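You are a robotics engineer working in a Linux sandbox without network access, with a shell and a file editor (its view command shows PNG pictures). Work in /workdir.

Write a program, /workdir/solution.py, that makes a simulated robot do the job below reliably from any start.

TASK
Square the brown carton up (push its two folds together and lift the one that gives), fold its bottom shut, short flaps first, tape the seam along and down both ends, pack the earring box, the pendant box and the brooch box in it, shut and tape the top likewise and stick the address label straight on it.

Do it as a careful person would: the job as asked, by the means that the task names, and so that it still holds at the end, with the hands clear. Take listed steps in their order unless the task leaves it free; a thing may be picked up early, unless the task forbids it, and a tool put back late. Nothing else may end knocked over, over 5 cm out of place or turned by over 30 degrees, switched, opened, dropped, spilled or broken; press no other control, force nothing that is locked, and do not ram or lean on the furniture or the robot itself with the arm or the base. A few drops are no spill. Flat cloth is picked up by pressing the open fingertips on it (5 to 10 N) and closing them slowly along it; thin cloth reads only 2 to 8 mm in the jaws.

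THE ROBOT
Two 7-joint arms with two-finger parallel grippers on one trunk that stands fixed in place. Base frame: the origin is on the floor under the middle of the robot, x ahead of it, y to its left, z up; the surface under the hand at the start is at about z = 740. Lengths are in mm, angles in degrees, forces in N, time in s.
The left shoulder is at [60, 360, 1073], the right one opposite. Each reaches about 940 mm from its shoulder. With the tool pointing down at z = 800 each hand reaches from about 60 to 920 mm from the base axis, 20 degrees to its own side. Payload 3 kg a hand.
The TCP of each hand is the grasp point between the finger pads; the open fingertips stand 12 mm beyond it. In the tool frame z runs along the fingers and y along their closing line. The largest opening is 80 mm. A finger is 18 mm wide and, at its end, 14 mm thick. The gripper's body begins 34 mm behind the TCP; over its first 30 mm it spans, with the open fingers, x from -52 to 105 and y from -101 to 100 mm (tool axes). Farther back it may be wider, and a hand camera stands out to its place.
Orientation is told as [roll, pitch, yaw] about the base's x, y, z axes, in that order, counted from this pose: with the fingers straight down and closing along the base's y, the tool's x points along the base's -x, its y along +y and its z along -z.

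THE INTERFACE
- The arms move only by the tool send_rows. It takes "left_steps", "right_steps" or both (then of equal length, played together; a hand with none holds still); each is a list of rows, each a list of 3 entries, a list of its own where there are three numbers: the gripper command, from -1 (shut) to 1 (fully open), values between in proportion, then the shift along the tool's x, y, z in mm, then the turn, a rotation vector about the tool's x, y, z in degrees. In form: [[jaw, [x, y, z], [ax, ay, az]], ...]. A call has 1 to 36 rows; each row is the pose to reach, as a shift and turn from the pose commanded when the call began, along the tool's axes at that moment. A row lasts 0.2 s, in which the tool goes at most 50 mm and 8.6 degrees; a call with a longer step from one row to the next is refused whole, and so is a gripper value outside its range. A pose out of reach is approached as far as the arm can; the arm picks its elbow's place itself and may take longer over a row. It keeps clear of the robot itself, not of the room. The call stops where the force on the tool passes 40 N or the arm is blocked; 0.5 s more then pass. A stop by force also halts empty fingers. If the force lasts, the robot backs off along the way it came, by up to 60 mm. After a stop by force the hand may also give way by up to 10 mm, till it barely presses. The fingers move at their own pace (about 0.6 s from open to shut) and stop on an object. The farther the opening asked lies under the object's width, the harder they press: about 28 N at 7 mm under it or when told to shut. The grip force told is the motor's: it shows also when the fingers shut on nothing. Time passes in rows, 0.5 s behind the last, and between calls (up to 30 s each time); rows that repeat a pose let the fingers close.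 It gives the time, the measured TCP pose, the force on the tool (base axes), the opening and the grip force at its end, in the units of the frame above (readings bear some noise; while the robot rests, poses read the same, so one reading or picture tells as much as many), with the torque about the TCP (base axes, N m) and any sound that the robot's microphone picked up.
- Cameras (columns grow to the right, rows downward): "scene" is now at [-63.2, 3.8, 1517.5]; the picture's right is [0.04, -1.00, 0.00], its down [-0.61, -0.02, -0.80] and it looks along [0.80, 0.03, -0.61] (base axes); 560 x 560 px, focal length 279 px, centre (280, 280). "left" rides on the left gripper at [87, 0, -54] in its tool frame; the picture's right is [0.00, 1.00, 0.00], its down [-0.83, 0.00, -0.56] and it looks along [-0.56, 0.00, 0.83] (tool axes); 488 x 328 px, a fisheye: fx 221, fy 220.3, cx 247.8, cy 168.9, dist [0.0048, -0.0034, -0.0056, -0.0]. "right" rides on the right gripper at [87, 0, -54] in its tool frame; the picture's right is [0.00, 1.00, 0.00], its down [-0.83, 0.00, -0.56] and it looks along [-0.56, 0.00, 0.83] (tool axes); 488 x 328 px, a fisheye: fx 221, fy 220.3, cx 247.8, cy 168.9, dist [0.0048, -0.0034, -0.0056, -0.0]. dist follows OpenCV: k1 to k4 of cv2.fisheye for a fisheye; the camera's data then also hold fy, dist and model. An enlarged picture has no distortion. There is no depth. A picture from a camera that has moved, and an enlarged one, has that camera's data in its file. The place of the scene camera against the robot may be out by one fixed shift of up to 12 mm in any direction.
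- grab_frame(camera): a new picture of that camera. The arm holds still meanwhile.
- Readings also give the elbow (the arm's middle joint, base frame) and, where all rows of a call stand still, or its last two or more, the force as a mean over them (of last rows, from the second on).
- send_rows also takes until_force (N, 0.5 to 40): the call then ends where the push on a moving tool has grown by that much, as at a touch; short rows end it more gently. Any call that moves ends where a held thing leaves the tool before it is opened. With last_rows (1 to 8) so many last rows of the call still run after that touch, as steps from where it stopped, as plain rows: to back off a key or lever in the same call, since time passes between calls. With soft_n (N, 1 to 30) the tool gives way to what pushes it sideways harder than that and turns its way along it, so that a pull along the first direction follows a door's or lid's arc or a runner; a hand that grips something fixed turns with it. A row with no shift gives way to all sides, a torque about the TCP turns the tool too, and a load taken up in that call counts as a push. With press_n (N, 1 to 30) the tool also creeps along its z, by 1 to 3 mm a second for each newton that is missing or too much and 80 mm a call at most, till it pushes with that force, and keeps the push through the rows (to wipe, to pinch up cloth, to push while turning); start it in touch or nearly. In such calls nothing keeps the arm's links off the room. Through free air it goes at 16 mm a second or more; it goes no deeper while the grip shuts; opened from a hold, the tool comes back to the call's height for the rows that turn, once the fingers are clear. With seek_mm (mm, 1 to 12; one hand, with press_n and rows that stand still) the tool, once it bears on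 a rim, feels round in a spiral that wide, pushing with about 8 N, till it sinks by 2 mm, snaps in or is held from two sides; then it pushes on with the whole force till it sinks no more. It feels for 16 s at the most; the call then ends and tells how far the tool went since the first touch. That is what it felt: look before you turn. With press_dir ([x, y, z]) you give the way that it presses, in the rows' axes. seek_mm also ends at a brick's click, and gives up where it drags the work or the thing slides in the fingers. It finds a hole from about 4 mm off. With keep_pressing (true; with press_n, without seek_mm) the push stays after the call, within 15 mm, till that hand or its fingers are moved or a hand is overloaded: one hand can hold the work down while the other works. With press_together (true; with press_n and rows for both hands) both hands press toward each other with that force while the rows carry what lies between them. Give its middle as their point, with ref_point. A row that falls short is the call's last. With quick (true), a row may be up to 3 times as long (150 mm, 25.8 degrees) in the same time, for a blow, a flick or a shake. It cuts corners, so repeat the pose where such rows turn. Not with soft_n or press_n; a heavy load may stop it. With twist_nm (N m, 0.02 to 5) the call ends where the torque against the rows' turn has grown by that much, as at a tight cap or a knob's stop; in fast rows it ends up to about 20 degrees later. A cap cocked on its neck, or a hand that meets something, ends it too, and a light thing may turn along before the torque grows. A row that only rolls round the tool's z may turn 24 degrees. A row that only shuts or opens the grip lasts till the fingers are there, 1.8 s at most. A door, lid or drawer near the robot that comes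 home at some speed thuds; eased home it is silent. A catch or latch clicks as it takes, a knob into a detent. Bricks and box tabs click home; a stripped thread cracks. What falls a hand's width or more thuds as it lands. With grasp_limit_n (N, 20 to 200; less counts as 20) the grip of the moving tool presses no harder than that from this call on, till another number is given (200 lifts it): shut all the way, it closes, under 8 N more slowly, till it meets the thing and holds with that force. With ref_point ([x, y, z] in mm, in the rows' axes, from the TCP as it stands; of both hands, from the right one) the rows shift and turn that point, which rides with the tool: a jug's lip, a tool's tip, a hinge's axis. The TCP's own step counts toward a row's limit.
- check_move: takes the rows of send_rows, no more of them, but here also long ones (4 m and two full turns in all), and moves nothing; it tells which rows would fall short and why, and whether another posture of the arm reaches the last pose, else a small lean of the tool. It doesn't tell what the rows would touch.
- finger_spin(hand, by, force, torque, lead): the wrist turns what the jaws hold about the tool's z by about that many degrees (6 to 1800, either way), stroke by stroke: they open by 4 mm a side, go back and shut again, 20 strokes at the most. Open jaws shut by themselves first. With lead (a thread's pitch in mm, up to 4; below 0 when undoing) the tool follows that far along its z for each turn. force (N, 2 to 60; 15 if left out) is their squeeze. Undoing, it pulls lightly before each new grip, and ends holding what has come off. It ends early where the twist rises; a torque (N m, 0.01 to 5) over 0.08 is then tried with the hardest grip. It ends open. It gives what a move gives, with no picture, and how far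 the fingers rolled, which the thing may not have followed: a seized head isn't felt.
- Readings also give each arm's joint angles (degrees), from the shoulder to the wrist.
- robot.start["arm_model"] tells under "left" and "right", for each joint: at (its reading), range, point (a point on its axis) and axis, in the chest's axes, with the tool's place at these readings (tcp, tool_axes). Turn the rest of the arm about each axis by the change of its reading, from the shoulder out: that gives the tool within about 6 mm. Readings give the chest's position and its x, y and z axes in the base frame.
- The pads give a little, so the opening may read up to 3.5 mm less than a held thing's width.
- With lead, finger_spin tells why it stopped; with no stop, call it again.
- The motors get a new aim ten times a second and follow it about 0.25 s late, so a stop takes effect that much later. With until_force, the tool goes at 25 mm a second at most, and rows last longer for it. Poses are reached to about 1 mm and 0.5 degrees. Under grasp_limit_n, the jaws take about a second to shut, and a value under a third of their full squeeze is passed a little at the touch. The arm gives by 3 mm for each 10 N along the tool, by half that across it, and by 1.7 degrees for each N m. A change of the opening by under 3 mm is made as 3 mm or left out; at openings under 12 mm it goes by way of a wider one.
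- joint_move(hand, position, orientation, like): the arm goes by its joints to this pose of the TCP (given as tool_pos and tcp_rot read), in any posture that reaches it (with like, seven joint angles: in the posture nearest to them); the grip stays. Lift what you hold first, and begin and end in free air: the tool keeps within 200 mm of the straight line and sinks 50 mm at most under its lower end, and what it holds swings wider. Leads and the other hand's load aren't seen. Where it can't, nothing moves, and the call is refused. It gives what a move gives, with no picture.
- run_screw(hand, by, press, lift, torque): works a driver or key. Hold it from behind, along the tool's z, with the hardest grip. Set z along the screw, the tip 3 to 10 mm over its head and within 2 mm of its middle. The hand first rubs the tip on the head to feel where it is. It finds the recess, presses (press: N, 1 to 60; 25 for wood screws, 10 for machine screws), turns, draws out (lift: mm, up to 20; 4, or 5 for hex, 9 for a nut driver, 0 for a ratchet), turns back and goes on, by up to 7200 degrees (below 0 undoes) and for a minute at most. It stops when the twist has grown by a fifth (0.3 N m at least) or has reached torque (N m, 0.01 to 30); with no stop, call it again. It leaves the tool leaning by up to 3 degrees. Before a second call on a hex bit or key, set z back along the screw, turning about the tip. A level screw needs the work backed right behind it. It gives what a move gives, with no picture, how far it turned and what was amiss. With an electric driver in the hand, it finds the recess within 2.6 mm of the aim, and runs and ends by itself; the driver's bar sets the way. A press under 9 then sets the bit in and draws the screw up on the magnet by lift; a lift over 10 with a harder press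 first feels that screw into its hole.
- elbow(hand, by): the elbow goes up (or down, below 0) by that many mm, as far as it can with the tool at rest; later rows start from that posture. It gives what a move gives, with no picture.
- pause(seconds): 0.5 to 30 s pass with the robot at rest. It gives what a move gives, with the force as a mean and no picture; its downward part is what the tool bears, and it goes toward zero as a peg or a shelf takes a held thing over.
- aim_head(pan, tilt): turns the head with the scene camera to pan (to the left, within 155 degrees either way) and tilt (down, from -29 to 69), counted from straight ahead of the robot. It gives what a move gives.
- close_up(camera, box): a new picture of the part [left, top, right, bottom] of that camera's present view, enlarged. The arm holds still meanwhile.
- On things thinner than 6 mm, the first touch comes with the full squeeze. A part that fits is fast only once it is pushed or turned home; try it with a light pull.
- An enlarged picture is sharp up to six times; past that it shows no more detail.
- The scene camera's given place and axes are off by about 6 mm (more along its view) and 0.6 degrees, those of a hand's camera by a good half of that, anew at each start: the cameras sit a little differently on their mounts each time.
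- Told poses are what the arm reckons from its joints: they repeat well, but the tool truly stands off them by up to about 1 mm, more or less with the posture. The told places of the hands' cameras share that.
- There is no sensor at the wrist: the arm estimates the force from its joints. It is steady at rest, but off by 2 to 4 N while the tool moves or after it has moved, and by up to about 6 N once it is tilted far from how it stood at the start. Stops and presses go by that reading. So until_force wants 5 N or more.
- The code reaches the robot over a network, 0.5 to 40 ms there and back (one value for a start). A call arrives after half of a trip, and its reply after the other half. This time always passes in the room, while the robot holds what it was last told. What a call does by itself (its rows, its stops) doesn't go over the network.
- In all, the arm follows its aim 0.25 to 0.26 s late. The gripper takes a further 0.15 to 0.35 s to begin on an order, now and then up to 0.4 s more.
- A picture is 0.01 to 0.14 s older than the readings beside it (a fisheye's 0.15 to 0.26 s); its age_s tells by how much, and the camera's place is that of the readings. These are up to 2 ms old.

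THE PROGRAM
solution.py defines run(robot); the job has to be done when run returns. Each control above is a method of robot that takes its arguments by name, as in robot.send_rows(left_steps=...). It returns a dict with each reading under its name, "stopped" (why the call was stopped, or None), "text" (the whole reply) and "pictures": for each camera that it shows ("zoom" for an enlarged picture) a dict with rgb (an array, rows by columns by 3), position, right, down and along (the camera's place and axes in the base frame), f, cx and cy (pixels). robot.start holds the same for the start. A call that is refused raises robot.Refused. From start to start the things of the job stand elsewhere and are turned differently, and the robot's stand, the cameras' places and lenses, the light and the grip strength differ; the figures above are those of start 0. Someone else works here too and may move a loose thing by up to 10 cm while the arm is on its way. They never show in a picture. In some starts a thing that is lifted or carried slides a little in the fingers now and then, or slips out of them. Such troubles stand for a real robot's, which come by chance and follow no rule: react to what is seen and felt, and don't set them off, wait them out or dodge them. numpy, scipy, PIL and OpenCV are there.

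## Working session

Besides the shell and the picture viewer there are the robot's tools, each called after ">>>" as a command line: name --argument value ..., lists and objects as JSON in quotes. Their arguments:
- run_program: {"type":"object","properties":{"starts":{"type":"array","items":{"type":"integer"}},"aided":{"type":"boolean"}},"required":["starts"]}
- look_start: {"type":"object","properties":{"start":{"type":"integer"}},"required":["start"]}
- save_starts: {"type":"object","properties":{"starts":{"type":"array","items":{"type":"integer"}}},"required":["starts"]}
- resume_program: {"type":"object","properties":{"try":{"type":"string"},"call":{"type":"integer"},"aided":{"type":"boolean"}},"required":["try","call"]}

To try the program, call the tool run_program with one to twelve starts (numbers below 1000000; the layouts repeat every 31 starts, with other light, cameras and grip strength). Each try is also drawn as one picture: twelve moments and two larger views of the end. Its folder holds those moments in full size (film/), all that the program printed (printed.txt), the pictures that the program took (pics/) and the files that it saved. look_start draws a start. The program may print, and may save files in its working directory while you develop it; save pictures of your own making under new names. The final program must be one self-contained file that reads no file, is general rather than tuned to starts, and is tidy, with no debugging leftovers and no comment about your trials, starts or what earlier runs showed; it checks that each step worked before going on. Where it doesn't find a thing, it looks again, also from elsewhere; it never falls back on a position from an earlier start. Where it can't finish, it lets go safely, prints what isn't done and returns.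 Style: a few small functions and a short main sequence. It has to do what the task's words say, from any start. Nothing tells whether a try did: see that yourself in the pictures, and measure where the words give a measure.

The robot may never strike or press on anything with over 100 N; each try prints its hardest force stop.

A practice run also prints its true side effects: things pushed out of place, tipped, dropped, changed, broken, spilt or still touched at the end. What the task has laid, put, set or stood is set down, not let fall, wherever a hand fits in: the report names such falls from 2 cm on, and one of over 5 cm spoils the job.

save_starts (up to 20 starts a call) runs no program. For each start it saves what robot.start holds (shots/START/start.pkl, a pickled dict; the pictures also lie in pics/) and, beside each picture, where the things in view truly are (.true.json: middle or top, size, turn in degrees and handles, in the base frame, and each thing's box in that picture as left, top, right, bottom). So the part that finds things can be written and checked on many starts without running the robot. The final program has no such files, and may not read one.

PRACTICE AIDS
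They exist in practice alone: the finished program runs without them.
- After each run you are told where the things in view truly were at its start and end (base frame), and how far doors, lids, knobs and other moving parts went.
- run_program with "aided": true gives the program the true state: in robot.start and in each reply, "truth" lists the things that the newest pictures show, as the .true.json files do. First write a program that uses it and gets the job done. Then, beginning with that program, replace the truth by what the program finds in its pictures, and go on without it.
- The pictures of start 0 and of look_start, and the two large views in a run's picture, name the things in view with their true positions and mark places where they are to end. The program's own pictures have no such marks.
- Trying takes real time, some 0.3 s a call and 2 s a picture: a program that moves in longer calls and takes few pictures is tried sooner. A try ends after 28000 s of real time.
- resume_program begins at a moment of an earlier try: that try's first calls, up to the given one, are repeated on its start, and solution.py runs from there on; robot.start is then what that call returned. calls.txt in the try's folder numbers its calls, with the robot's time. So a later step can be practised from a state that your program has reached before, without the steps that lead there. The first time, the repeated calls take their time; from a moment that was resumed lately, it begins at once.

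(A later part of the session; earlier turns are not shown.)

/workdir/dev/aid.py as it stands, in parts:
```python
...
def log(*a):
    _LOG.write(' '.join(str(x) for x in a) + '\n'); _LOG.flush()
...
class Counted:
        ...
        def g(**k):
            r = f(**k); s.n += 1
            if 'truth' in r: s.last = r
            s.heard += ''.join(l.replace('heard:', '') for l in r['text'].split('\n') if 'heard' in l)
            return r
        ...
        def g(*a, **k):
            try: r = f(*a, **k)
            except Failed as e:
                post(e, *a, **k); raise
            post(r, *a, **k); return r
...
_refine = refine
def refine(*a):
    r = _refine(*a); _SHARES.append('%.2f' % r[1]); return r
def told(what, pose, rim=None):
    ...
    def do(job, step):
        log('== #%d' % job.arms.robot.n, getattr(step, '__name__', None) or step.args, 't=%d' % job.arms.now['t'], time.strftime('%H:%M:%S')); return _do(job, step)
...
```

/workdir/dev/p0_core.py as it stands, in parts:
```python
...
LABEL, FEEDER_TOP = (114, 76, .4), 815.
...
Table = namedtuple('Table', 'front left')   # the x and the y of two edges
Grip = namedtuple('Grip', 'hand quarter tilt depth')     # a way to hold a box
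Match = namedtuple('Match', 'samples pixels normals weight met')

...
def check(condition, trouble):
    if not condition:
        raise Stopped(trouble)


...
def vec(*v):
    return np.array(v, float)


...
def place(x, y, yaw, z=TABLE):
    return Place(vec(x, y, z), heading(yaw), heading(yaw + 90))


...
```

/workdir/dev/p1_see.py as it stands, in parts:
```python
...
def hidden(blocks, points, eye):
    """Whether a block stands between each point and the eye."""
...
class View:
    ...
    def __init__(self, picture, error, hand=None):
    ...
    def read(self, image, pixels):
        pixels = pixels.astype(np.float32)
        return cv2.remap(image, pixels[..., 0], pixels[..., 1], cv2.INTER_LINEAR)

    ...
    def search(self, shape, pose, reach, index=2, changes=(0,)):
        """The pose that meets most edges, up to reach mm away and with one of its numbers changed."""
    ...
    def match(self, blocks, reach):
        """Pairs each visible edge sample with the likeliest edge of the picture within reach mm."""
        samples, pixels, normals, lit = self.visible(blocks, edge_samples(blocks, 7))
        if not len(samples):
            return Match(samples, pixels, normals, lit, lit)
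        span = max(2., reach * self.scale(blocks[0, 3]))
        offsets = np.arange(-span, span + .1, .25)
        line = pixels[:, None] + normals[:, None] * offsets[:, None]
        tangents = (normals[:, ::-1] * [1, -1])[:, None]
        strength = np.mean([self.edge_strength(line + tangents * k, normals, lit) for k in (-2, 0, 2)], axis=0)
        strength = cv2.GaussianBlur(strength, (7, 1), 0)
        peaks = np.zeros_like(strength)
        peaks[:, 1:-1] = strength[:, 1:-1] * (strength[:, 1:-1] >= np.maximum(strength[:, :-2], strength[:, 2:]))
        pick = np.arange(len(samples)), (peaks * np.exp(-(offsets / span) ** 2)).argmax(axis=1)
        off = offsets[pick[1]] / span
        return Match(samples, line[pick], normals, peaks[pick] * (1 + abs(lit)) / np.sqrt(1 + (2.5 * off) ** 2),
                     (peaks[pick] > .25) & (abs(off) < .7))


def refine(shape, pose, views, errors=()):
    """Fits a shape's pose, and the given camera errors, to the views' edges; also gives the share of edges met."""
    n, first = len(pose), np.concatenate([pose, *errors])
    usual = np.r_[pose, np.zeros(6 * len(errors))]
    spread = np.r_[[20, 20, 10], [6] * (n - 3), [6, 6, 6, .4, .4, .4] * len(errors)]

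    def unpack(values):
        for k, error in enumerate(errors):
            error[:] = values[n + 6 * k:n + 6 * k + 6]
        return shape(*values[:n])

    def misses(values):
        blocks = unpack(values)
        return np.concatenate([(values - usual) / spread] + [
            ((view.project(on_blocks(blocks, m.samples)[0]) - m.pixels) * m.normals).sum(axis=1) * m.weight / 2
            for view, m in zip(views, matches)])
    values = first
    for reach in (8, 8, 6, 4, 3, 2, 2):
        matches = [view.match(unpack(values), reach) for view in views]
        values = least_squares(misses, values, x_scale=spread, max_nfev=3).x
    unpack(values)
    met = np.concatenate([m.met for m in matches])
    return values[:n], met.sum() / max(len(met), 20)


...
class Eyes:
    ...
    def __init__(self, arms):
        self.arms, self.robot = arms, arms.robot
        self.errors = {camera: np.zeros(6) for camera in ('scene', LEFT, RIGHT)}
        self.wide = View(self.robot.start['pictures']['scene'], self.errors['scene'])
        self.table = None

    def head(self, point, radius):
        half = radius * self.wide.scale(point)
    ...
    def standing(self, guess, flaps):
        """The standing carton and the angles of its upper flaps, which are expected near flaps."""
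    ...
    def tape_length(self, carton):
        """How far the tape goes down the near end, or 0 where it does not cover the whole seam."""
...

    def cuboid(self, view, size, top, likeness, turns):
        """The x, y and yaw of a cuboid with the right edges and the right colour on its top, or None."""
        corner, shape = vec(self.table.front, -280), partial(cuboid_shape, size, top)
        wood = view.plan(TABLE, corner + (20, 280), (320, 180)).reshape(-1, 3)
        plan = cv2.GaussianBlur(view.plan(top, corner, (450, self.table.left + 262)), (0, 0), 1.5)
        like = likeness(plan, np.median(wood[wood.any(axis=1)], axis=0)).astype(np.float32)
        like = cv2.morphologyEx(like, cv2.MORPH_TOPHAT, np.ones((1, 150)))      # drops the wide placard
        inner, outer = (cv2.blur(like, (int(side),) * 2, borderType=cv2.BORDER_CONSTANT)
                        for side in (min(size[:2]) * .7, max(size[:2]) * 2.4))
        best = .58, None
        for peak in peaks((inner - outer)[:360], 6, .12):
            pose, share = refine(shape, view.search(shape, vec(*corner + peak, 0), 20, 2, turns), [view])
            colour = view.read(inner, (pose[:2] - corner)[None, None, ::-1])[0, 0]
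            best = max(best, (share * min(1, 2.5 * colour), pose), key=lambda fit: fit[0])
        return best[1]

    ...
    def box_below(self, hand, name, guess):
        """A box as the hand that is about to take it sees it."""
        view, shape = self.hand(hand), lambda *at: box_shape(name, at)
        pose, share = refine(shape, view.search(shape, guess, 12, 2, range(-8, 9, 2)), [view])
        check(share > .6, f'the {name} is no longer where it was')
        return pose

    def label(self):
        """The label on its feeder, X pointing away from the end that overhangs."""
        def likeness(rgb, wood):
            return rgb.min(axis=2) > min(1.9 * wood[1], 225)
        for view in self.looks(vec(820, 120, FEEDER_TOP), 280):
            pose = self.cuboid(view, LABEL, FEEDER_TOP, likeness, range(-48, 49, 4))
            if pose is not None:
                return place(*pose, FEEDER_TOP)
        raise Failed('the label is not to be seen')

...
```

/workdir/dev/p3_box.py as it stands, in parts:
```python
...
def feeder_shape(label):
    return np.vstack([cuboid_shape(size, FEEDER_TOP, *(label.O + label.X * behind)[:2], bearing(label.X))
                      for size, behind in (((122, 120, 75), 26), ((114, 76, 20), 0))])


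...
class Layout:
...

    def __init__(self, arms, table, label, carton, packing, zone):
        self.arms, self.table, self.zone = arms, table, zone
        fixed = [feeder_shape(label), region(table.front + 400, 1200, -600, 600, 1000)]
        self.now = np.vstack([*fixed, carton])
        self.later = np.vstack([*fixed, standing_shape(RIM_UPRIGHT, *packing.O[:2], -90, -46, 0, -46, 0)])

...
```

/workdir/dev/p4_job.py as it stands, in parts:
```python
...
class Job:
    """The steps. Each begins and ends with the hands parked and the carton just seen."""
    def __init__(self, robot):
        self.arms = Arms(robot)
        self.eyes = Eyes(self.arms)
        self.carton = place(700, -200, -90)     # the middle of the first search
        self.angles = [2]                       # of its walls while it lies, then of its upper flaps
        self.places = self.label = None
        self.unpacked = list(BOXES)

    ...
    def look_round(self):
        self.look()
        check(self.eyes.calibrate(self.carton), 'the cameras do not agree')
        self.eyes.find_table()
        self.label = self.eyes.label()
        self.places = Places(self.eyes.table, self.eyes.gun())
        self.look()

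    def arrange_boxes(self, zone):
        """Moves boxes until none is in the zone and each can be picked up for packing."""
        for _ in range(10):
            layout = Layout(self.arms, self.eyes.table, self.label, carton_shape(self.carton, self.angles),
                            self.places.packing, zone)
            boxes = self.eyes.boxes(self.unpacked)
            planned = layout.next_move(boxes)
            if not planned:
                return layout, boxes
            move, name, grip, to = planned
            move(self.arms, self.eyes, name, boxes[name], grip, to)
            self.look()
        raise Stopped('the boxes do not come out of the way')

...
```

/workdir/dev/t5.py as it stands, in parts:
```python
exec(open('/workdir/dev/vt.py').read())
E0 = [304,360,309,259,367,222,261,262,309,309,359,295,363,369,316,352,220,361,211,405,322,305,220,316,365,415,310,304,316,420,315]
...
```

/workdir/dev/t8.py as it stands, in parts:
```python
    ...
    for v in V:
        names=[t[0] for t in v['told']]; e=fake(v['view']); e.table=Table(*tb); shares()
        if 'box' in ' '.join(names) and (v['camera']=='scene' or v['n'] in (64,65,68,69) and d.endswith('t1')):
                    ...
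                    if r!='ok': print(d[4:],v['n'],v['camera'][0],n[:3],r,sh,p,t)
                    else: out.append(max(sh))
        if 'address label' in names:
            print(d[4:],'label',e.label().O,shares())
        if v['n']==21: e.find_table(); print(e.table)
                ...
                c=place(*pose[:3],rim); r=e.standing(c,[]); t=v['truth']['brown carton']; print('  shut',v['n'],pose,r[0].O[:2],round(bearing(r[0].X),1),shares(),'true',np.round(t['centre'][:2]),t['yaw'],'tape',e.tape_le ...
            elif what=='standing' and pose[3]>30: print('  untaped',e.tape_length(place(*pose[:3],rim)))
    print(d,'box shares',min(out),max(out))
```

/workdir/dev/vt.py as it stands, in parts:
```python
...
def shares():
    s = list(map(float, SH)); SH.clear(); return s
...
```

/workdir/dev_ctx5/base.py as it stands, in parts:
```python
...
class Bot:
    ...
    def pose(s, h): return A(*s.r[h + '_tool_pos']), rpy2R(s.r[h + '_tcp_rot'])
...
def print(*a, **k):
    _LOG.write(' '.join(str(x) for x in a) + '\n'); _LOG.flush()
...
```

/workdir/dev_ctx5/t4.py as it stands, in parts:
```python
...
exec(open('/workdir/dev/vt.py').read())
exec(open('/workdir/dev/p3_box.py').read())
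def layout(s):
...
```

```bash
cd /workdir && python3 - <<'EOF'
def rep(a,b):
    global s
    assert s.count(a)==1,(s.count(a),a); s=s.replace(a,b)
s=open('dev/p0_core.py').read()
rep("'samples pixels normals weight met'","'samples pixels normals weight met worth'")
open('dev/p0_core.py','w').write(s)
s=open('dev/p1_see.py').read()
rep("Match(samples, pixels, normals, lit, lit)","Match(samples, pixels, normals, lit, lit, lit)")
rep("(abs(off) < .7))","(abs(off) < .7), 1 + 2 * abs(lit))")
rep('''    met = np.concatenate([m.met for m in matches])
    return values[:n], met.sum() / max(len(met), 20)
''','''    return values[:n], sum(m.met @ m.worth for m in matches) / max(sum(m.worth.sum() for m in matches), 40)
''')
rep("        self.table = None\n","        self.table = None\n        self.feeder = np.empty((0, 5, 3))\n")
rep("def cuboid(self, view, size, top, likeness, turns):","def cuboid(self, view, size, top, likeness, turns):")
rep('''            best = max(best, (share * min(1, 2.5 * colour), pose), key=lambda fit: fit[0])
''','''            if top == FEEDER_TOP or not hidden(self.feeder, vec(*pose[:2], top)[None], view.eye)[0]:
                best = max(best, (share * min(1, 2.5 * colour), pose), key=lambda fit: fit[0])
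''')
rep('''                return place(*pose, FEEDER_TOP)
''','''                self.feeder = feeder_shape(place(*pose, FEEDER_TOP))
                return place(*pose, FEEDER_TOP)
''')
open('dev/p1_see.py','w').write(s)
s=open('dev/p3_box.py').read()
rep("def __init__(self, arms, table, label, carton, packing, zone):","def __init__(self, arms, table, feeder, carton, packing, zone):")
rep("[feeder_shape(label), region","[feeder, region")
open('dev/p3_box.py','w').write(s)
s=open('dev/p4_job.py').read()
rep("self.places = self.label = None","self.places = None")
rep("self.label = self.eyes.label()","self.eyes.label()")
rep("self.eyes.table, self.label,","self.eyes.table, self.eyes.feeder,")
open('dev/p4_job.py','w').write(s)
s=open('dev/t5.py').read()
s=s.replace("table, label,","table, feeder_shape(label),")
open('dev/t5.py','w').write(s)
s=open('dev/t8.py').read()
s=s.replace("e.table=Table(*tb); shares()","e.table=Table(*tb); e.feeder=F; shares()").replace("out=[]\n","out=[]; F=np.empty((0,5,3))\n").replace("e.label().O,shares())","e.label().O,shares()); F=e.feeder")
s=s.replace("else: out.append(max(sh))","else: out.append(max(sh)); second.append(max([x for x in sh if x<max(sh)-.08],default=0))").replace("out=[];","out=[]; second=[];").replace("max(out))","max(out),'others',max(second))")
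s=s.replace("            elif what=='standing' and pose[3]>30: print('  untaped',e.tape_length(place(*pose[:3],rim)))","            elif what=='standing': r=e.standing(place(*pose[:3],rim),pose[3:]); print('  st',shares(),end='')")
open('dev/t8.py','w').write(s)
EOF
time python3 dev/t8.py | cut -c1-320
```

```text
Table(front=586, left=360)
start1 label [909.2 178.  815. ] [0.8, 0.8, 0.77, 0.8, 0.73, 0.49]
  lying [ 710.6 -148.9  -64.     2. ] [ 710.6 -148.9] [2.] [0.86]
058_start1 box shares 0.87 0.98 others 0.75
Table(front=534, left=261)
start6 label [839.9  35.4 815. ] [0.98, 0.63, 0.5, 0.98, 0.41, 0.98]
  lying [ 730.5 -253.7  -99.2    2. ] [ 730.5 -253.7] [2.] [0.93]
  lying [ 624.7 -181.9  -90.4   24.5] [ 624.7 -181.9] [24.5] [0.84]
  lying [ 624.2 -178.8  -90.4   77.3] [ 624.2 -178.8] [77.3] [0.7]
  st [0.71]  st [0.76]  st [0.66]  st [0.81]  st [0.81]  shut 180 [ 626.7 -182.1   -0.4   92.2   90.    86.   100.1] [ 629.  -181.3] -0.5 [0.61] true [ 630. -105.] 180.0 tape 64 label None [0.41]
  st [0.59]  st [0.74]  st [0.62]  st [0.69]  st [0.69]  st [0.69]  st [0.69]  st [0.68]  st [0.68]  st [0.82]  st [0.8]  st [0.76]  st [0.75]  shut 334 [ 633.1 -175.4    0.6   86.5   90.8   91.8   99.9] [ 632.8 -175.2] 1.1 [0.69] true [ 636. -253.] -180.0 tape 70 label None [0.44]
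start6 label [839.9  35.4 815. ] [0.98, 0.98, 0.54, 0.74, 0.98, 0.98]
  shut 349 [ 633.2 -175.6    0.6   86.5   79.6   91.2   76.6] [ 632.9 -175.4] 1.1 [0.7] true [ 637. -253.] -180.0 tape 0 label (array([ 632.4, -142.3,  845.3]), np.float64(0.5)) [1.0]
  shut 359 [ 637.1 -179.6    0.5   86.6   85.6   91.9   77.3] [ 636.8 -179.3] 1.0 [0.68] true [ 640. -257.] -180.0 tape 0 label (array([ 636.3, -146.2,  845.3]), np.float64(0.4)) [1.0]
058_start6 box shares 0.85 0.99 others 0.68
Table(front=536, left=309)
start9 label [748.  197.5 815. ] [0.95, 0.95, 0.32, 0.5, 0.95, 0.63]
  lying [ 741.  -160.4 -114.5    1.9] [ 741.  -160.4] [1.9] [0.94]
058_start9 box shares 0.83 0.93 others 0.65
Table(front=537, left=211)
start18 label [857.4  11.2 815. ] [0.8, 0.8, 0.8, 0.81, 0.5, 0.38]
  lying [ 731.9 -294.9  -95.2    1.9] [ 731.9 -294.9] [1.9] [0.9]
058_start18 box shares 0.84 0.99 others 0.81
Table(front=535, left=310)
start21 label [873.3  53.4 815. ] [0.8, 0.8, 0.46, 0.5, 0.32, 0.42]
  lying [ 643.  -160.   -92.6    2. ] [ 643. -160.] [2.] [0.91]
  lying [ 623.8 -180.9  -90.8   24.9] [ 623.7 -180.9] [24.9] [0.83]
  lying [ 623.7 -179.6  -91.1   75.5] [ 623.7 -179.6] [75.5] [0.67]
  st [0.67]  st [0.57]  st [0.6]  st [0.68]  st [0.69]  shut 160 [ 632.4 -181.    -1.    95.    90.    87.2   99.4] [ 634.2 -180.7] -1.0 [0.68] true [ 636. -104.] 179.0 tape 64 label None [0.62]
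  st [0.6]  st [0.71]  st [0.64]  st [0.66]  st [0.6]  st [0.62]  st [0.63]  st [0.63]  st [0.59]  st [0.64]  st [0.66]  st [0.7]  st [0.7]  st [0.77]  st [0.77]  shut 328 [ 633.6 -178.8   -0.5   86.3   90.9   91.9   99.7] [ 633.7 -178.6] 0.0 [0.66] true [ 636. -256.] 179.0 tape 70 label None [0.37]
start21 label [873.2  53.4 815. ] [0.7, 0.8, 0.5, 0.46, 0.8, 0.8]
  shut 343 [ 633.6 -179.    -0.3   86.5   92.1   92.    76.5] [ 633.4 -178.8] 0.2 [0.68] true [ 636. -256.] 180.0 tape 0 label (array([ 637.2, -145.7,  845.3]), np.float64(-1.0)) [1.0]
  shut 353 [ 636.5 -181.2   -0.4   86.    93.    91.7   76.8] [ 636.7 -180.9] 0.3 [0.65] true [ 639. -258.] 180.0 tape 0 label (array([ 640.4, -147.8,  845.3]), np.float64(-1.0)) [1.0]
057_start21 box shares 0.9 0.98 others 0.81
real	2m5.972s
user	2m5.752s
sys	0m4.417s
```

```bash
cd /workdir && python3 - <<'EOF'
def rep(a,b):
    global s
    assert s.count(a)==1,(s.count(a),a); s=s.replace(a,b)
s=open('dev/p0_core.py').read()
rep("'samples pixels normals weight met worth'","'samples pixels normals weight met lit'")
open('dev/p0_core.py','w').write(s)
s=open('dev/p1_see.py').read()
rep("(abs(off) < .7), 1 + 2 * abs(lit))","(abs(off) < .7), lit != 0)")
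rep('''def refine(shape, pose, views, errors=()):
    """Fits a shape's pose, and the given camera errors, to the views' edges; also gives the share of edges met."""''','''def refine(shape, pose, views, errors=(), tops=1):
    """Fits a shape's pose, and the given camera errors, to the views' edges.

    Also gives the share of edges that are met, in which those of lit tops count tops times.
    """''')
rep('''    return values[:n], sum(m.met @ m.worth for m in matches) / max(sum(m.worth.sum() for m in matches), 40)
''','''    met, worth = np.hstack([(m.met, np.where(m.lit, tops, 1)) for m in matches])
    return values[:n], met @ worth / max(worth.sum(), 20 * tops)
''')
rep("20, 2, turns), [view])","20, 2, turns), [view], tops=3)")
rep("best = .58, None","best = .66, None")
rep("range(-8, 9, 2)), [view])\n        check(share > .6,","range(-8, 9, 2)), [view], tops=3)\n        check(share > .66,")
open('dev/p1_see.py','w').write(s)
for f in ('dev/aid.py','dev/vt.py'):
    s=open(f).read(); s=s.replace("def refine(*a):\n    r = _refine(*a)","def refine(*a, **k):\n    r = _refine(*a, **k)"); open(f,'w').write(s)
EOF
cat > brief.py <<'EOF'
import sys,re
"""brief log: hides good sightings and quiet moves; -v REGEX shows more"""
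args=sys.argv[1:]; extra=None
if args[0]=='-v': extra=args[1]; args=args[2:]
for d in args:
    print('#####',d); step=[]
    def flush():
        if step: print(' '.join(step)); step.clear()
    for l in open(d+'/log.txt'):
        l=re.sub(r'  +',' ',l.rstrip()).replace('[ ','[')
        show=extra and re.search(extra,l)
        if l.startswith('=='):
            p=l.split(); step.append(p[1]+' '+re.sub(r"[(',]",'',p[2])+(' '+p[-1] if p[1] in('#0','end') else '')); continue
        m=re.match(r' see #\d+ \w (.*?) \[(.*?)\] (\S*) ?(err \[(.*)\])?',l)
        if m and not show:
            e=[abs(float(x)) for x in m[5].split()] if m[5] else [0,0,0]; w=m[1]; sh=[float(x) for x in m[3].split(',') if x] or [1]
            lim={'standing':(6.5,2.5,.6),'lying':(3,1.5,.66),'red tape gun':(10,3,0)}.get(w,(3.6,2,.76))
            if (max(e[:2])<lim[0] and e[2]<lim[1] or 'lying' in w and '#2 ' in l) and max(sh)>=lim[2] and (len(sh)==1 or w not in('standing',)): continue
        if l.startswith('#') and not show:
            F=[abs(int(x)) for g in re.findall(r'F\[(.*?)\]',l) for x in g.split()]
            if max(F)<31 and not re.search('STOP|snap|thud|crack',l): continue
            if 'STOP' not in l and max(F)<31: l=l.split(' lF')[0]+' '+l[l.find('HEARD'):]
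        if 'calibrated True' in l: l=l[:22]
        flush(); print(l[:260])
    flush(); print(open(d+'/printed.txt').read()[-600:])
EOF
./mp.sh; cat > dev/m5.py <<'EOF'
def _run(robot):
    job = Job(robot)
    try:
        for step in (job.look_round, job.bring_near): job.do(step)
    except Failed as e: print('FAILED', e)
EOF
python3 dev/t5.py 9 1
```

```text
9 -180 pen:PULLl10 pen:r25 bro:r45 ear:l0 | | | | 1s
1 -128 pen:l0 bro:l0 ear:l25 | | | | 0s
```

>>> run_program --starts '[32,40,49,54]' --aided true

```text
start 32: the program ran to its end; ended at 329 s after 158 calls; force stops 0; side effects: none; picture: runs/059_start32/film.png
truly, at the start (base frame, mm): brown carton middle [710.0, -149.0, 742.0], turned -64.0 degrees; earring box middle [796.0, 85.0, 755.0], turned 18.0 degrees; brown carton inside top [670.0, -168.0, 818.0], turned -64.0 degrees; pendant box middle [756.0, 248.0, 754.0], turned 52.0 degrees; brooch box middle [674.0, 118.0, 756.0], turned 171.0 degrees; address label middle [908.0, 179.0, 815.0], turned -92.0 degrees; brown carton front bottom flap middle [630.0, -188.0, 742.0], turned to 0.0 degrees (shut 90.0, open 0.0); brown carton left bottom flap middle [618.0, -155.0, 748.0], turned to 0.0 degrees (shut 90.0, open 0.0); brown carton back bottom flap middle [696.0, -322.0, 751.0], turned to 0.0 degrees (shut 90.0, open 0.0); brown carton left wall middle [694.0, -117.0, 748.0], turned to 2.0 degrees (shut 90.0, open 0.0); brown carton back wall middle [776.0, -283.0, 751.0], turned to 178.0 degrees (shut 90.0, open 0.0); brown carton left top flap middle [770.0, -79.0, 748.0], turned to 0.0 degrees (shut 90.0, open 0.0); brown carton front top flap middle [789.0, -109.0, 742.0], turned to 0.0 degrees (shut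 90.0, open 0.0); brown carton back top flap middle [856.0, -243.0, 751.0], turned to 0.0 degrees (shut 90.0, open 0.0); red tape gun middle [766.0, -484.0, 769.0], turned 10.0 degrees; label feeder middle [934.0, 178.0, 777.0], turned -92.0 degrees
truly, at the end (base frame, mm): brown carton middle [661.0, -120.0, 742.0], turned -80.0 degrees; earring box middle [803.0, 311.0, 755.0], turned 0.0 degrees; brown carton inside top [617.0, -128.0, 818.0], turned -80.0 degrees; pendant box middle [643.0, 312.0, 754.0], turned -90.0 degrees; brooch box middle [733.0, 311.0, 756.0], turned 0.0 degrees; address label middle [908.0, 179.0, 815.0], turned -92.0 degrees; brown carton right bottom flap middle [610.0, -317.0, 744.0], turned to 0.0 degrees (shut 90.0, open 0.0); brown carton back bottom flap middle [600.0, -283.0, 751.0], turned to 0.0 degrees (shut 90.0, open 0.0); red tape gun middle [766.0, -484.0, 769.0], turned 10.0 degrees; brown carton back wall middle [688.0, -267.0, 751.0], turned to 178.0 degrees (shut 90.0, open 0.0); brown carton right top flap middle [778.0, -287.0, 744.0], turned to -0.0 degrees (shut 90.0, open 0.0); brown carton back top flap middle [775.0, -252.0, 751.0], turned to 0.0 degrees (shut 90.0, open 0.0)
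truly, parts that move: brown carton front bottom flap turns from 90 (shut) to 0 (open) degrees: 0 at the start, 0 to 0.1 on the way, 0.1 at the end; brown carton left bottom flap turns from 90 (shut) to 0 (open) degrees: 0 at the start, 0 to 0 on the way, 0 at the end; brown carton back bottom flap turns from 90 (shut) to 0 (open) degrees: 0 at the start, 0 to 0 on the way, 0 at the end; brown carton left wall turns from 90 (shut) to 0 (open) degrees: 2 at the start, 2 to 2 on the way, 2 at the end; brown carton back wall turns from 90 (shut) to 0 (open) degrees: 178 at the start, 178 to 178 on the way, 178 at the end; brown carton left top flap turns from 90 (shut) to 0 (open) degrees: 0 at the start, 0 to 0 on the way, 0 at the end; brown carton front top flap turns from 90 (shut) to 0 (open) degrees: 0 at the start, 0 to 0.1 on the way, 0.1 at the end; brown carton back top flap turns from 90 (shut) to 0 (open) degrees: 0 at the start, 0 to 0 on the way, 0 at the end
Stopped because the flat carton does not follow the fingers. Not done: square the carton up, fold the bottom shut, tape the bottom, pack the boxes, fold the top shut, tape the top, stick the label on

start 40: the program ran to its end; ended at 1019 s after 417 calls; force stops 1, the hardest at 40 N; side effects: none; picture: runs/059_start40/film.png
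truly, at the start (base frame, mm): brown carton middle [739.0, -160.0, 742.0], turned -114.0 degrees; earring box middle [632.0, 47.0, 755.0], turned -144.0 degrees; brown carton inside top [699.0, -141.0, 818.0], turned -114.0 degrees; pendant box middle [631.0, 229.0, 754.0], turned -140.0 degrees; brooch box middle [729.0, 51.0, 756.0], turned -166.0 degrees; address label middle [747.0, 199.0, 815.0], turned -79.0 degrees; label feeder middle [772.0, 203.0, 777.0], turned -79.0 degrees; brown carton back bottom flap middle [597.0, -260.0, 751.0], turned to 0.0 degrees (shut 90.0, open 0.0); brown carton right bottom flap middle [586.0, -293.0, 744.0], turned to -0.0 degrees (shut 90.0, open 0.0); brown carton front bottom flap middle [658.0, -123.0, 742.0], turned to 0.0 degrees (shut 90.0, open 0.0); brown carton left bottom flap middle [676.0, -93.0, 748.0], turned to 0.0 degrees (shut 90.0, open 0.0); brown carton back wall middle [678.0, -296.0, 751.0], turned to 178.0 degrees (shut 90.0, open 0.0); brown carton left wall middle [754.0, -128.0, 748.0], turned to 2.0 degrees (shut 90.0, open 0.0); brown carton back top flap middle [759.0, -333.0, 751.0], turned to 0.0 degrees (shut 90.0, open 0.0); brown carton front top flap middle [820.0, -196.0, 742.0], turned to 0.0 degrees (shut 90.0, open 0.0); brown carton left top flap middle [831.0, -163.0, 748.0], turned to 0.0 degrees (shut 90.0, open 0.0)
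truly, at the end (base frame, mm): brown carton middle [629.0, -253.0, 792.0], turned 175.0 degrees; earring box middle [765.0, 67.0, 755.0], turned -133.0 degrees; pendant box middle [595.0, 261.0, 754.0], turned -90.0 degrees; brooch box middle [614.0, 170.0, 756.0], turned 90.0 degrees; address label middle [748.0, 201.0, 815.0], turned -81.0 degrees; brown carton front top flap middle [626.0, -281.0, 869.0], turned to -46.1 degrees (shut 90.0, open 0.0); brown carton right top flap middle [521.0, -168.0, 878.0], turned to 1.3 degrees (shut 90.0, open 0.0); label feeder middle [774.0, 205.0, 777.0], turned -81.0 degrees; brown carton left top flap middle [743.0, -186.0, 878.0], turned to 1.0 degrees (shut 90.0, open 0.0); red tape gun middle [803.0, -551.0, 769.0], turned -4.0 degrees; brown carton right wall middle [521.0, -167.0, 793.0], turned to 87.5 degrees (shut 90.0, open 0.0); brown carton back top flap middle [638.0, -73.0, 871.0], turned to -45.4 degrees (shut 90.0, open 0.0); brown carton right bottom flap middle [559.0, -168.0, 746.0], turned to 89.7 degrees (shut 90.0, open 0.0); brown carton left wall middle [743.0, -186.0, 793.0], turned to 87.5 degrees (shut 90.0, open 0.0)
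truly, parts that move: brown carton back bottom flap turns from 90 (shut) to 0 (open) degrees: 0 at the start, 0 to 90.4 on the way, 89.5 at the end; brown carton right bottom flap turns from 90 (shut) to 0 (open) degrees: -0 at the start, -0 to 169.2 on the way, 89.7 at the end; brown carton front bottom flap turns from 90 (shut) to 0 (open) degrees: 0 at the start, 0 to 90.4 on the way, 90 at the end; brown carton left bottom flap turns from 90 (shut) to 0 (open) degrees: 0 at the start, 0 to 164.5 on the way, 89.7 at the end; brown carton back wall turns from 90 (shut) to 0 (open) degrees: 178 at the start, 45 to 178 on the way, 92.5 at the end; brown carton left wall turns from 90 (shut) to 0 (open) degrees: 2 at the start, 2 to 135 on the way, 87.5 at the end; brown carton back top flap turns from 90 (shut) to 0 (open) degrees: 0 at the start, -97.9 to 1 on the way, -45.4 at the end; brown carton front top flap turns from 90 (shut) to 0 (open) degrees: 0 at the start, -95.5 to 1.6 on the way, -46.1 at the end
Stopped because the earring box cannot be got at. Not done: pack the boxes, fold the top shut, tape the top, stick the label on

start 49: the program ran to its end; ended at 345 s after 156 calls; force stops 5, the hardest at 45 N; side effects: none; picture: runs/059_start49/film.png
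truly, at the start (base frame, mm): brown carton middle [730.0, -295.0, 742.0], turned -95.0 degrees; earring box middle [663.0, -113.0, 755.0], turned -16.0 degrees; brown carton inside top [686.0, -292.0, 818.0], turned -95.0 degrees; pendant box middle [736.0, 106.0, 754.0], turned 92.0 degrees; brooch box middle [608.0, 17.0, 756.0], turned 22.0 degrees; address label middle [856.0, 11.0, 815.0], turned -83.0 degrees; brown carton back bottom flap middle [629.0, -437.0, 751.0], turned to 0.0 degrees (shut 90.0, open 0.0); brown carton right bottom flap middle [630.0, -472.0, 744.0], turned to -0.0 degrees (shut 90.0, open 0.0); brown carton front bottom flap middle [642.0, -288.0, 742.0], turned to 0.0 degrees (shut 90.0, open 0.0); brown carton left bottom flap middle [649.0, -253.0, 748.0], turned to 0.0 degrees (shut 90.0, open 0.0); brown carton back wall middle [717.0, -445.0, 751.0], turned to 178.0 degrees (shut 90.0, open 0.0); brown carton left wall middle [733.0, -260.0, 748.0], turned to 2.0 degrees (shut 90.0, open 0.0); label feeder middle [881.0, 15.0, 777.0], turned -83.0 degrees; brown carton back top flap middle [806.0, -452.0, 751.0], turned to 0.0 degrees (shut 90.0, open 0.0); brown carton front top flap middle [819.0, -303.0, 742.0], turned to 0.0 degrees (shut 90.0, open 0.0); brown carton left top flap middle [818.0, -268.0, 748.0], turned to 0.0 degrees (shut 90.0, open 0.0)
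truly, at the end (base frame, mm): brown carton middle [653.0, 3.0, 742.0], turned -93.0 degrees; earring box middle [766.0, 161.0, 755.0], turned -180.0 degrees; brown carton inside top [609.0, 5.0, 818.0], turned -93.0 degrees; pendant box middle [596.0, 160.0, 754.0], turned 90.0 degrees; brooch box middle [692.0, 176.0, 756.0], turned 4.0 degrees; address label middle [856.0, 11.0, 815.0], turned -83.0 degrees; brown carton left bottom flap middle [571.0, 49.0, 775.0], turned to 0.5 degrees (shut 90.0, open 0.0); brown carton left wall middle [655.0, 44.0, 775.0], turned to 23.4 degrees (shut 90.0, open 0.0); red tape gun middle [754.0, -677.0, 769.0], turned 0.0 degrees; brown carton right bottom flap middle [560.0, -173.0, 772.0], turned to -0.2 degrees (shut 90.0, open 0.0); brown carton front bottom flap middle [565.0, 7.0, 742.0], turned to 0.1 degrees (shut 90.0, open 0.0); brown carton right wall middle [644.0, -177.0, 772.0], turned to 23.4 degrees (shut 90.0, open 0.0); brown carton left top flap middle [740.0, 40.0, 775.0], turned to 0.5 degrees (shut 90.0, open 0.0); brown carton back bottom flap middle [558.0, -130.0, 805.0], turned to 0.0 degrees (shut 90.0, open 0.0); brown carton back wall middle [647.0, -135.0, 805.0], turned to 156.6 degrees (shut 90.0, open 0.0)
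truly, parts that move: brown carton back bottom flap turns from 90 (shut) to 0 (open) degrees: 0 at the start, 0 to 0 on the way, 0 at the end; brown carton right bottom flap turns from 90 (shut) to 0 (open) degrees: -0 at the start, -0.2 to -0 on the way, -0.2 at the end; brown carton front bottom flap turns from 90 (shut) to 0 (open) degrees: 0 at the start, 0 to 0.1 on the way, 0.1 at the end; brown carton left bottom flap turns from 90 (shut) to 0 (open) degrees: 0 at the start, 0 to 0.5 on the way, 0.5 at the end; brown carton back wall turns from 90 (shut) to 0 (open) degrees: 178 at the start, 101.2 to 178 on the way, 156.6 at the end; brown carton left wall turns from 90 (shut) to 0 (open) degrees: 2 at the start, 2 to 78.8 on the way, 23.4 at the end; brown carton back top flap turns from 90 (shut) to 0 (open) degrees: 0 at the start, 0 to 0 on the way, 0 at the end; brown carton front top flap turns from 90 (shut) to 0 (open) degrees: 0 at the start, 0 to 0.1 on the way, 0 at the end
Stopped because a move was stopped: stopped in row 6 (left hand): the force on the tool passed its limit at 45 N (the readings are from after the stop); the commanded pose is now the measured one. Not done: square the carton up, fold the bottom shut, tape the bottom, pack the boxes, fold the top shut, tape the top, stick the label on

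start 54: the program ran to its end; ended at 301 s after 175 calls; force stops 0; side effects: none; picture: runs/059_start54/film.png
truly, at the start (base frame, mm): brown carton middle [705.0, -203.0, 742.0], turned -77.0 degrees; earring box middle [758.0, -5.0, 755.0], turned 154.0 degrees; brown carton inside top [661.0, -213.0, 818.0], turned -77.0 degrees; pendant box middle [696.0, 188.0, 754.0], turned -93.0 degrees; brooch box middle [877.0, -12.0, 756.0], turned 0.0 degrees; address label middle [838.0, 142.0, 815.0], turned -83.0 degrees; brown carton front bottom flap middle [618.0, -223.0, 742.0], turned to 0.0 degrees (shut 90.0, open 0.0); brown carton left bottom flap middle [614.0, -188.0, 748.0], turned to 0.0 degrees (shut 90.0, open 0.0); brown carton back bottom flap middle [652.0, -369.0, 751.0], turned to 0.0 degrees (shut 90.0, open 0.0); brown carton left wall middle [697.0, -169.0, 748.0], turned to 2.0 degrees (shut 90.0, open 0.0); brown carton back wall middle [739.0, -349.0, 751.0], turned to 178.0 degrees (shut 90.0, open 0.0); brown carton left top flap middle [780.0, -150.0, 748.0], turned to 0.0 degrees (shut 90.0, open 0.0); brown carton front top flap middle [791.0, -183.0, 742.0], turned to 0.0 degrees (shut 90.0, open 0.0); brown carton back top flap middle [825.0, -329.0, 751.0], turned to 0.0 degrees (shut 90.0, open 0.0); label feeder middle [864.0, 145.0, 777.0], turned -83.0 degrees
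truly, at the end (base frame, mm): brown carton middle [705.0, -203.0, 742.0], turned -77.0 degrees; earring box middle [758.0, -5.0, 755.0], turned 154.0 degrees; brown carton inside top [661.0, -213.0, 818.0], turned -77.0 degrees; pendant box middle [696.0, 188.0, 754.0], turned -93.0 degrees; brooch box middle [877.0, -12.0, 756.0], turned 0.0 degrees; address label middle [838.0, 142.0, 815.0], turned -83.0 degrees; brown carton right bottom flap middle [664.0, -403.0, 744.0], turned to -0.0 degrees (shut 90.0, open 0.0); brown carton back bottom flap middle [652.0, -369.0, 751.0], turned to 0.0 degrees (shut 90.0, open 0.0); brown carton back wall middle [739.0, -349.0, 751.0], turned to 178.0 degrees (shut 90.0, open 0.0); brown carton front bottom flap middle [618.0, -223.0, 742.0], turned to 0.0 degrees (shut 90.0, open 0.0); brown carton left bottom flap middle [614.0, -188.0, 748.0], turned to 0.0 degrees (shut 90.0, open 0.0); brown carton back top flap middle [825.0, -329.0, 751.0], turned to 0.0 degrees (shut 90.0, open 0.0)
truly, parts that move: brown carton front bottom flap turns from 90 (shut) to 0 (open) degrees: 0 at the start, 0 to 0 on the way, 0 at the end; brown carton left bottom flap turns from 90 (shut) to 0 (open) degrees: 0 at the start, 0 to 0 on the way, 0 at the end; brown carton back bottom flap turns from 90 (shut) to 0 (open) degrees: 0 at the start, 0 to 0 on the way, 0 at the end; brown carton left wall turns from 90 (shut) to 0 (open) degrees: 2 at the start, 2 to 2 on the way, 2 at the end; brown carton back wall turns from 90 (shut) to 0 (open) degrees: 178 at the start, 178 to 178 on the way, 178 at the end; brown carton left top flap turns from 90 (shut) to 0 (open) degrees: 0 at the start, 0 to 0 on the way, 0 at the end; brown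 carton front top flap turns from 90 (shut) to 0 (open) degrees: 0 at the start, 0 to 0 on the way, 0 at the end; brown carton back top flap turns from 90 (shut) to 0 (open) degrees: 0 at the start, 0 to 0 on the way, 0 at the end
Stopped because a move was stopped: right hand out of reach, approached as far as the arm can: row 5 (row 5: the arm is stretched; short by 5.0 mm and 0.0 degrees). Not done: square the carton up, fold the bottom shut, tape the bottom, pack the boxes, fold the top shut, tape the top, stick the label on
```

```bash
cd /workdir; python3 brief.py -v 'drag_flat|pull_box' runs/059_start32 runs/059_start54 | sed 's/ add:[^ ]*//; s/ red:[^ ]*//' | cut -c1-230
```

```text
##### runs/059_start32
#0 look_round 16:09:10
 calibrated True 0.85 Traceback (most recent call last):
  File "/workdir/brief.py", line 16, in <module>
    e=[abs(float(x)) for x in m[5].split()] if m[5] else [0,0,0]; w=m[1]; sh=[float(x) for x in m[3].split(',') if x] or [1]
                                                                              ~~~~~^^^
ValueError: could not convert string to float: 'err'
```

```bash
cd /workdir && python3 brief.py runs/059_start40 runs/059_start49 | sed 's/ add:[^ ]*//' | cut -c1-250
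```

```text
##### runs/059_start40
#0 look_round 16:09:10
 calibrated True 0.91 Traceback (most recent call last):
  File "/workdir/brief.py", line 16, in <module>
    e=[abs(float(x)) for x in m[5].split()] if m[5] else [0,0,0]; w=m[1]; sh=[float(x) for x in m[3].split(',') if x] or [1]
                                                                              ~~~~~^^^
ValueError: could not convert string to float: 'err'
```

```bash
cd /workdir && sed -i 's/\\\] (\\S\*) ?(err/\\] ?([\\d.,]*) ?(err/' brief.py && python3 brief.py -v 'drag_flat|pull_box' runs/059_start32 runs/059_start54 | sed 's/ add:[^ ]*//; s/ red:[^ ]*//' | cut -c1-230
```

```text
##### runs/059_start32
#0 look_round 16:09:10
 calibrated True 0.85 
 table Table(front=584, left=361) [674. -122.2 740. ]
#30 bring_near
 plan ('carry_box', 'pendant box', ('left', 0, 0, 6.0), array([644., 311., 0.]))
 plan ('carry_box', 'brooch box', ('left', 0, 0, 6.0), array([734., 311., 0.]))
 plan ('carry_box', 'earring box', ('left', 0, 25, 2.875), array([804., 311., 0.]))
 plan None
#81 drag_flat:5 lF[1 0 -1]w78 rF[-1 -1 2]w60 Lw=2 bro:710,-149,742/-64/0 ear:803,311,755/0/0 pen:643,312,754/-90/0 bro:733,311,756/0/0
#82 drag_flat:6 lF[1 -1 -1]w78 rF[-3 -1 10]w60 Lw=2 bro:710,-148,742/-64/0 ear:803,311,755/0/0 pen:643,312,754/-90/0 bro:733,311,756/0/0
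#83 drag_flat:7 lF[1 0 -1]w78 rF[-3 -2 10]w60 Lw=2 bro:660,-124,742/-76/0 ear:803,311,755/0/0 pen:643,312,754/-90/0 bro:733,311,756/0/0
#84 drag_flat:8 lF[0 -1 -1]w78 rF[0 -1 2]w60 Lw=2 bro:659,-124,742/-76/0 ear:803,311,755/0/0 pen:643,312,754/-90/0 bro:733,311,756/0/0
TROUBLE the flat carton does not follow the fingers lF[-1 -2 1]w78 rF[0 1 0]w79 bro:659,-124,742/-76/0 ear:803,311,755/0/0 pen:643,312,754/-90/0 bro:733,311,756/0/0
 plan None
#96 drag_flat:5 lF[1 -1 -1]w78 rF[2 0 1]w61 Lw=2 bro:659,-124,742/-76/0 ear:803,311,755/0/0 pen:643,312,754/-90/0 bro:733,311,756/0/0
#97 drag_flat:6 lF[2 0 -1]w78 rF[-4 -1 10]w61 Lw=2 bro:660,-124,742/-76/0 ear:803,311,755/0/0 pen:643,312,754/-90/0 bro:733,311,756/0/0
#98 drag_flat:7 lF[2 0 -1]w78 rF[0 -4 10]w61 Lw=2 bro:660,-122,742/-78/0 ear:803,311,755/0/0 pen:643,312,754/-90/0 bro:733,311,756/0/0
#99 drag_flat:8 lF[2 0 -1]w78 rF[0 -1 0]w61 Lw=2 bro:659,-122,742/-78/0 ear:803,311,755/0/0 pen:643,312,754/-90/0 bro:733,311,756/0/0
TROUBLE the flat carton does not follow the fingers lF[2 -1 -2]w78 rF[0 0 -1]w80 bro:659,-122,742/-78/0 ear:803,311,755/0/0 pen:643,312,754/-90/0 bro:733,311,756/0/0
 plan None
#111 drag_flat:5 lF[0 -1 0]w78 rF[0 -2 2]w59 Lw=2 bro:659,-122,742/-78/0 ear:803,311,755/0/0 pen:643,312,754/-90/0 bro:733,311,756/0/0
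#112 drag_flat:6 lF[0 -1 0]w78 rF[-1 -2 10]w59 Lw=2 bro:659,-122,742/-78/0 ear:803,311,755/0/0 pen:643,312,754/-90/0 bro:733,311,756/0/0
#113 drag_flat:7 lF[0 -1 0]w78 rF[0 -1 10]w59 Lw=2 bro:661,-121,742/-78/0 ear:803,311,755/0/0 pen:643,312,754/-90/0 bro:733,311,756/0/0
#114 drag_flat:8 lF[0 -2 0]w78 rF[0 0 1]w59 Lw=2 bro:660,-121,742/-79/0 ear:803,311,755/0/0 pen:643,312,754/-90/0 bro:733,311,756/0/0
TROUBLE the flat carton does not follow the fingers lF[0 0 0]w78 rF[-1 0 0]w78 bro:660,-121,742/-79/0 ear:803,311,755/0/0 pen:643,312,754/-90/0 bro:733,311,756/0/0
 plan None
#126 drag_flat:5 lF[0 -1 0]w78 rF[0 0 1]w60 Lw=2 bro:660,-121,742/-79/0 ear:803,311,755/0/0 pen:643,312,754/-90/0 bro:733,311,756/0/0
#127 drag_flat:6 lF[0 -1 0]w78 rF[-4 -1 10]w60 Lw=2 bro:660,-121,742/-79/0 ear:803,311,755/0/0 pen:643,312,754/-90/0 bro:733,311,756/0/0
#128 drag_flat:7 lF[0 -1 0]w78 rF[0 -1 10]w60 Lw=2 bro:661,-120,742/-79/0 ear:803,311,755/0/0 pen:643,312,754/-90/0 bro:733,311,756/0/0
#129 drag_flat:8 lF[0 -1 0]w78 rF[0 0 1]w60 Lw=2 bro:661,-120,742/-79/0 ear:803,311,755/0/0 pen:643,312,754/-90/0 bro:733,311,756/0/0
TROUBLE the flat carton does not follow the fingers lF[1 -1 0]w78 rF[0 0 0]w80 bro:661,-120,742/-79/0 ear:803,311,755/0/0 pen:643,312,754/-90/0 bro:733,311,756/0/0
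 plan None
#141 drag_flat:5 lF[2 0 0]w78 rF[0 0 2]w60 Lw=2 bro:661,-120,742/-79/0 ear:803,311,755/0/0 pen:643,312,754/-90/0 bro:733,311,756/0/0
#142 drag_flat:6 lF[2 0 0]w78 rF[-4 -1 11]w60 Lw=2 bro:661,-120,742/-79/0 ear:803,311,755/0/0 pen:643,312,754/-90/0 bro:733,311,756/0/0
#143 drag_flat:7 lF[2 0 0]w78 rF[3 -1 9]w59 Lw=2 bro:662,-120,742/-80/0 ear:803,311,755/0/0 pen:643,312,754/-90/0 bro:733,311,756/0/0
#144 drag_flat:8 lF[2 0 0]w78 rF[-1 -1 0]w60 Lw=2 bro:661,-120,742/-80/0 ear:803,311,755/0/0 pen:643,312,754/-90/0 bro:733,311,756/0/0
TROUBLE the flat carton does not follow the fingers lF[1 0 -1]w78 rF[0 0 0]w78 bro:661,-120,742/-80/0 ear:803,311,755/0/0 pen:643,312,754/-90/0 bro:733,311,756/0/0
TROUBLE the flat carton does not follow the fingers lF[1 -2 -1]w78 rF[-1 1 1]w78 bro:661,-120,742/-80/0 ear:803,311,755/0/0 pen:643,312,754/-90/0 bro:733,311,756/0/0
end 16:13:45 16:13:45
Stopped because the flat carton does not follow the fingers. Not done: square the carton up, fold the bottom shut, tape the bottom, pack the boxes, fold the top shut, tape the top, stick the label on

##### runs/059_start54
#0 look_round 16:09:11
 calibrated True 0.89 
#26 gun:6 lF[-1 1 0]w80 rF[0 -2 1]w52 bro:705,-203,742/-77/0 ear:758,-5,755/154/0 pen:696,188,754/-93/0 bro:877,-12,756/0/0 STOP right hand out of reach, approached as far as the arm can: row 5 (row 5: the arm is str
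 table Table(front=586, left=310) None
TROUBLE a move was stopped: right hand out of reach, approached as far as the arm can: row 5 (row 5: the arm is stretched; short by 5.0 mm and 0.0 degrees) lF[-1 1 0]w80 rF[0 -2 1]w52 bro:705,-203,742/-77/0 ear:758,-5,755/154/0 pe
#31 let_go:6 lF[0 -1 0]w80 rF[0 0 -1]w64 bro:705,-203,742/-77/0 ear:758,-5,755/154/0 pen:696,188,754/-93/0 bro:877,-12,756/0/0 STOP right hand out of reach, approached as far as the arm can: row 3 (row 3: the arm is 
 calibrated True 0.90 
#60 gun:6 lF[-1 1 0]w80 rF[0 -1 -1]w52 bro:705,-203,742/-77/0 ear:758,-5,755/154/0 pen:696,188,754/-93/0 bro:877,-12,756/0/0 STOP right hand out of reach, approached as far as the arm can: row 5 (row 5: the arm is st
 table Table(front=586, left=310) None
TROUBLE a move was stopped: right hand out of reach, approached as far as the arm can: row 5 (row 5: the arm is stretched; short by 5.0 mm and 0.0 degrees) lF[-1 1 0]w80 rF[0 -1 -1]w52 bro:705,-203,742/-77/0 ear:758,-5,755/154/0 p
#65 let_go:6 lF[0 1 0]w80 rF[-1 0 0]w64 bro:705,-203,742/-77/0 ear:758,-5,755/154/0 pen:696,188,754/-93/0 bro:877,-12,756/0/0 STOP right hand out of reach, approached as far as the arm can: row 3 (row 3: the arm is s
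 calibrated True 0.90 
#94 gun:6 lF[-1 1 0]w80 rF[-2 1 0]w52 bro:705,-203,742/-77/0 ear:758,-5,755/154/0 pen:696,188,754/-93/0 bro:877,-12,756/0/0 STOP right hand out of reach, approached as far as the arm can: row 5 (row 5: the arm is str
 table Table(front=586, left=310) None
TROUBLE a move was stopped: right hand out of reach, approached as far as the arm can: row 5 (row 5: the arm is stretched; short by 4.0 mm and 0.0 degrees) lF[-1 1 0]w80 rF[-2 1 0]w52 bro:705,-203,742/-77/0 ear:758,-5,755/154/0 pe
#99 let_go:6 lF[-1 0 0]w80 rF[0 -1 0]w64 bro:705,-203,742/-77/0 ear:758,-5,755/154/0 pen:696,188,754/-93/0 bro:877,-12,756/0/0 STOP right hand out of reach, approached as far as the arm can: row 3 (row 3: the arm is 
 calibrated True 0.90 
#129 gun:6 lF[-2 2 1]w80 rF[1 1 0]w52 bro:705,-203,742/-77/0 ear:758,-5,755/154/0 pen:696,188,754/-93/0 bro:877,-12,756/0/0 STOP right hand out of reach, approached as far as the arm can: row 5 (row 5: the arm is str
 table Table(front=586, left=310) None
TROUBLE a move was stopped: right hand out of reach, approached as far as the arm can: row 5 (row 5: the arm is stretched; short by 5.0 mm and 0.0 degrees) lF[-2 2 1]w80 rF[1 1 0]w52 bro:705,-203,742/-77/0 ear:758,-5,755/154/0 pen
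#134 let_go:6 lF[0 0 0]w80 rF[-1 -1 0]w64 bro:705,-203,742/-77/0 ear:758,-5,755/154/0 pen:696,188,754/-93/0 bro:877,-12,756/0/0 STOP right hand out of reach, approached as far as the arm can: row 3 (row 3: the arm is
 calibrated True 0.90 
#163 gun:6 lF[-2 0 1]w80 rF[-1 -1 1]w52 bro:705,-203,742/-77/0 ear:758,-5,755/154/0 pen:696,188,754/-93/0 bro:877,-12,756/0/0 STOP right hand out of reach, approached as far as the arm can: row 5 (row 5: the arm is s
 table Table(front=586, left=310) None
TROUBLE a move was stopped: right hand out of reach, approached as far as the arm can: row 5 (row 5: the arm is stretched; short by 5.0 mm and 0.0 degrees) lF[-2 0 1]w80 rF[-1 -1 1]w52 bro:705,-203,742/-77/0 ear:758,-5,755/154/0 p
#168 let_go:6 lF[1 1 1]w80 rF[0 0 0]w64 bro:705,-203,742/-77/0 ear:758,-5,755/154/0 pen:696,188,754/-93/0 bro:877,-12,756/0/0 STOP right hand out of reach, approached as far as the arm can: row 3 (row 3: the arm is s
TROUBLE a move was stopped: right hand out of reach, approached as far as the arm can: row 5 (row 5: the arm is stretched; short by 5.0 mm and 0.0 degrees) lF[0 0 1]w80 rF[-1 -1 -1]w80 bro:705,-203,742/-77/0 ear:758,-5,755/154/0 p
end 16:13:04 16:13:04
Stopped because a move was stopped: right hand out of reach, approached as far as the arm can: row 5 (row 5: the arm is stretched; short by 5.0 mm and 0.0 degrees). Not done: square the carton up, fold the bottom shut, tape the bo
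```

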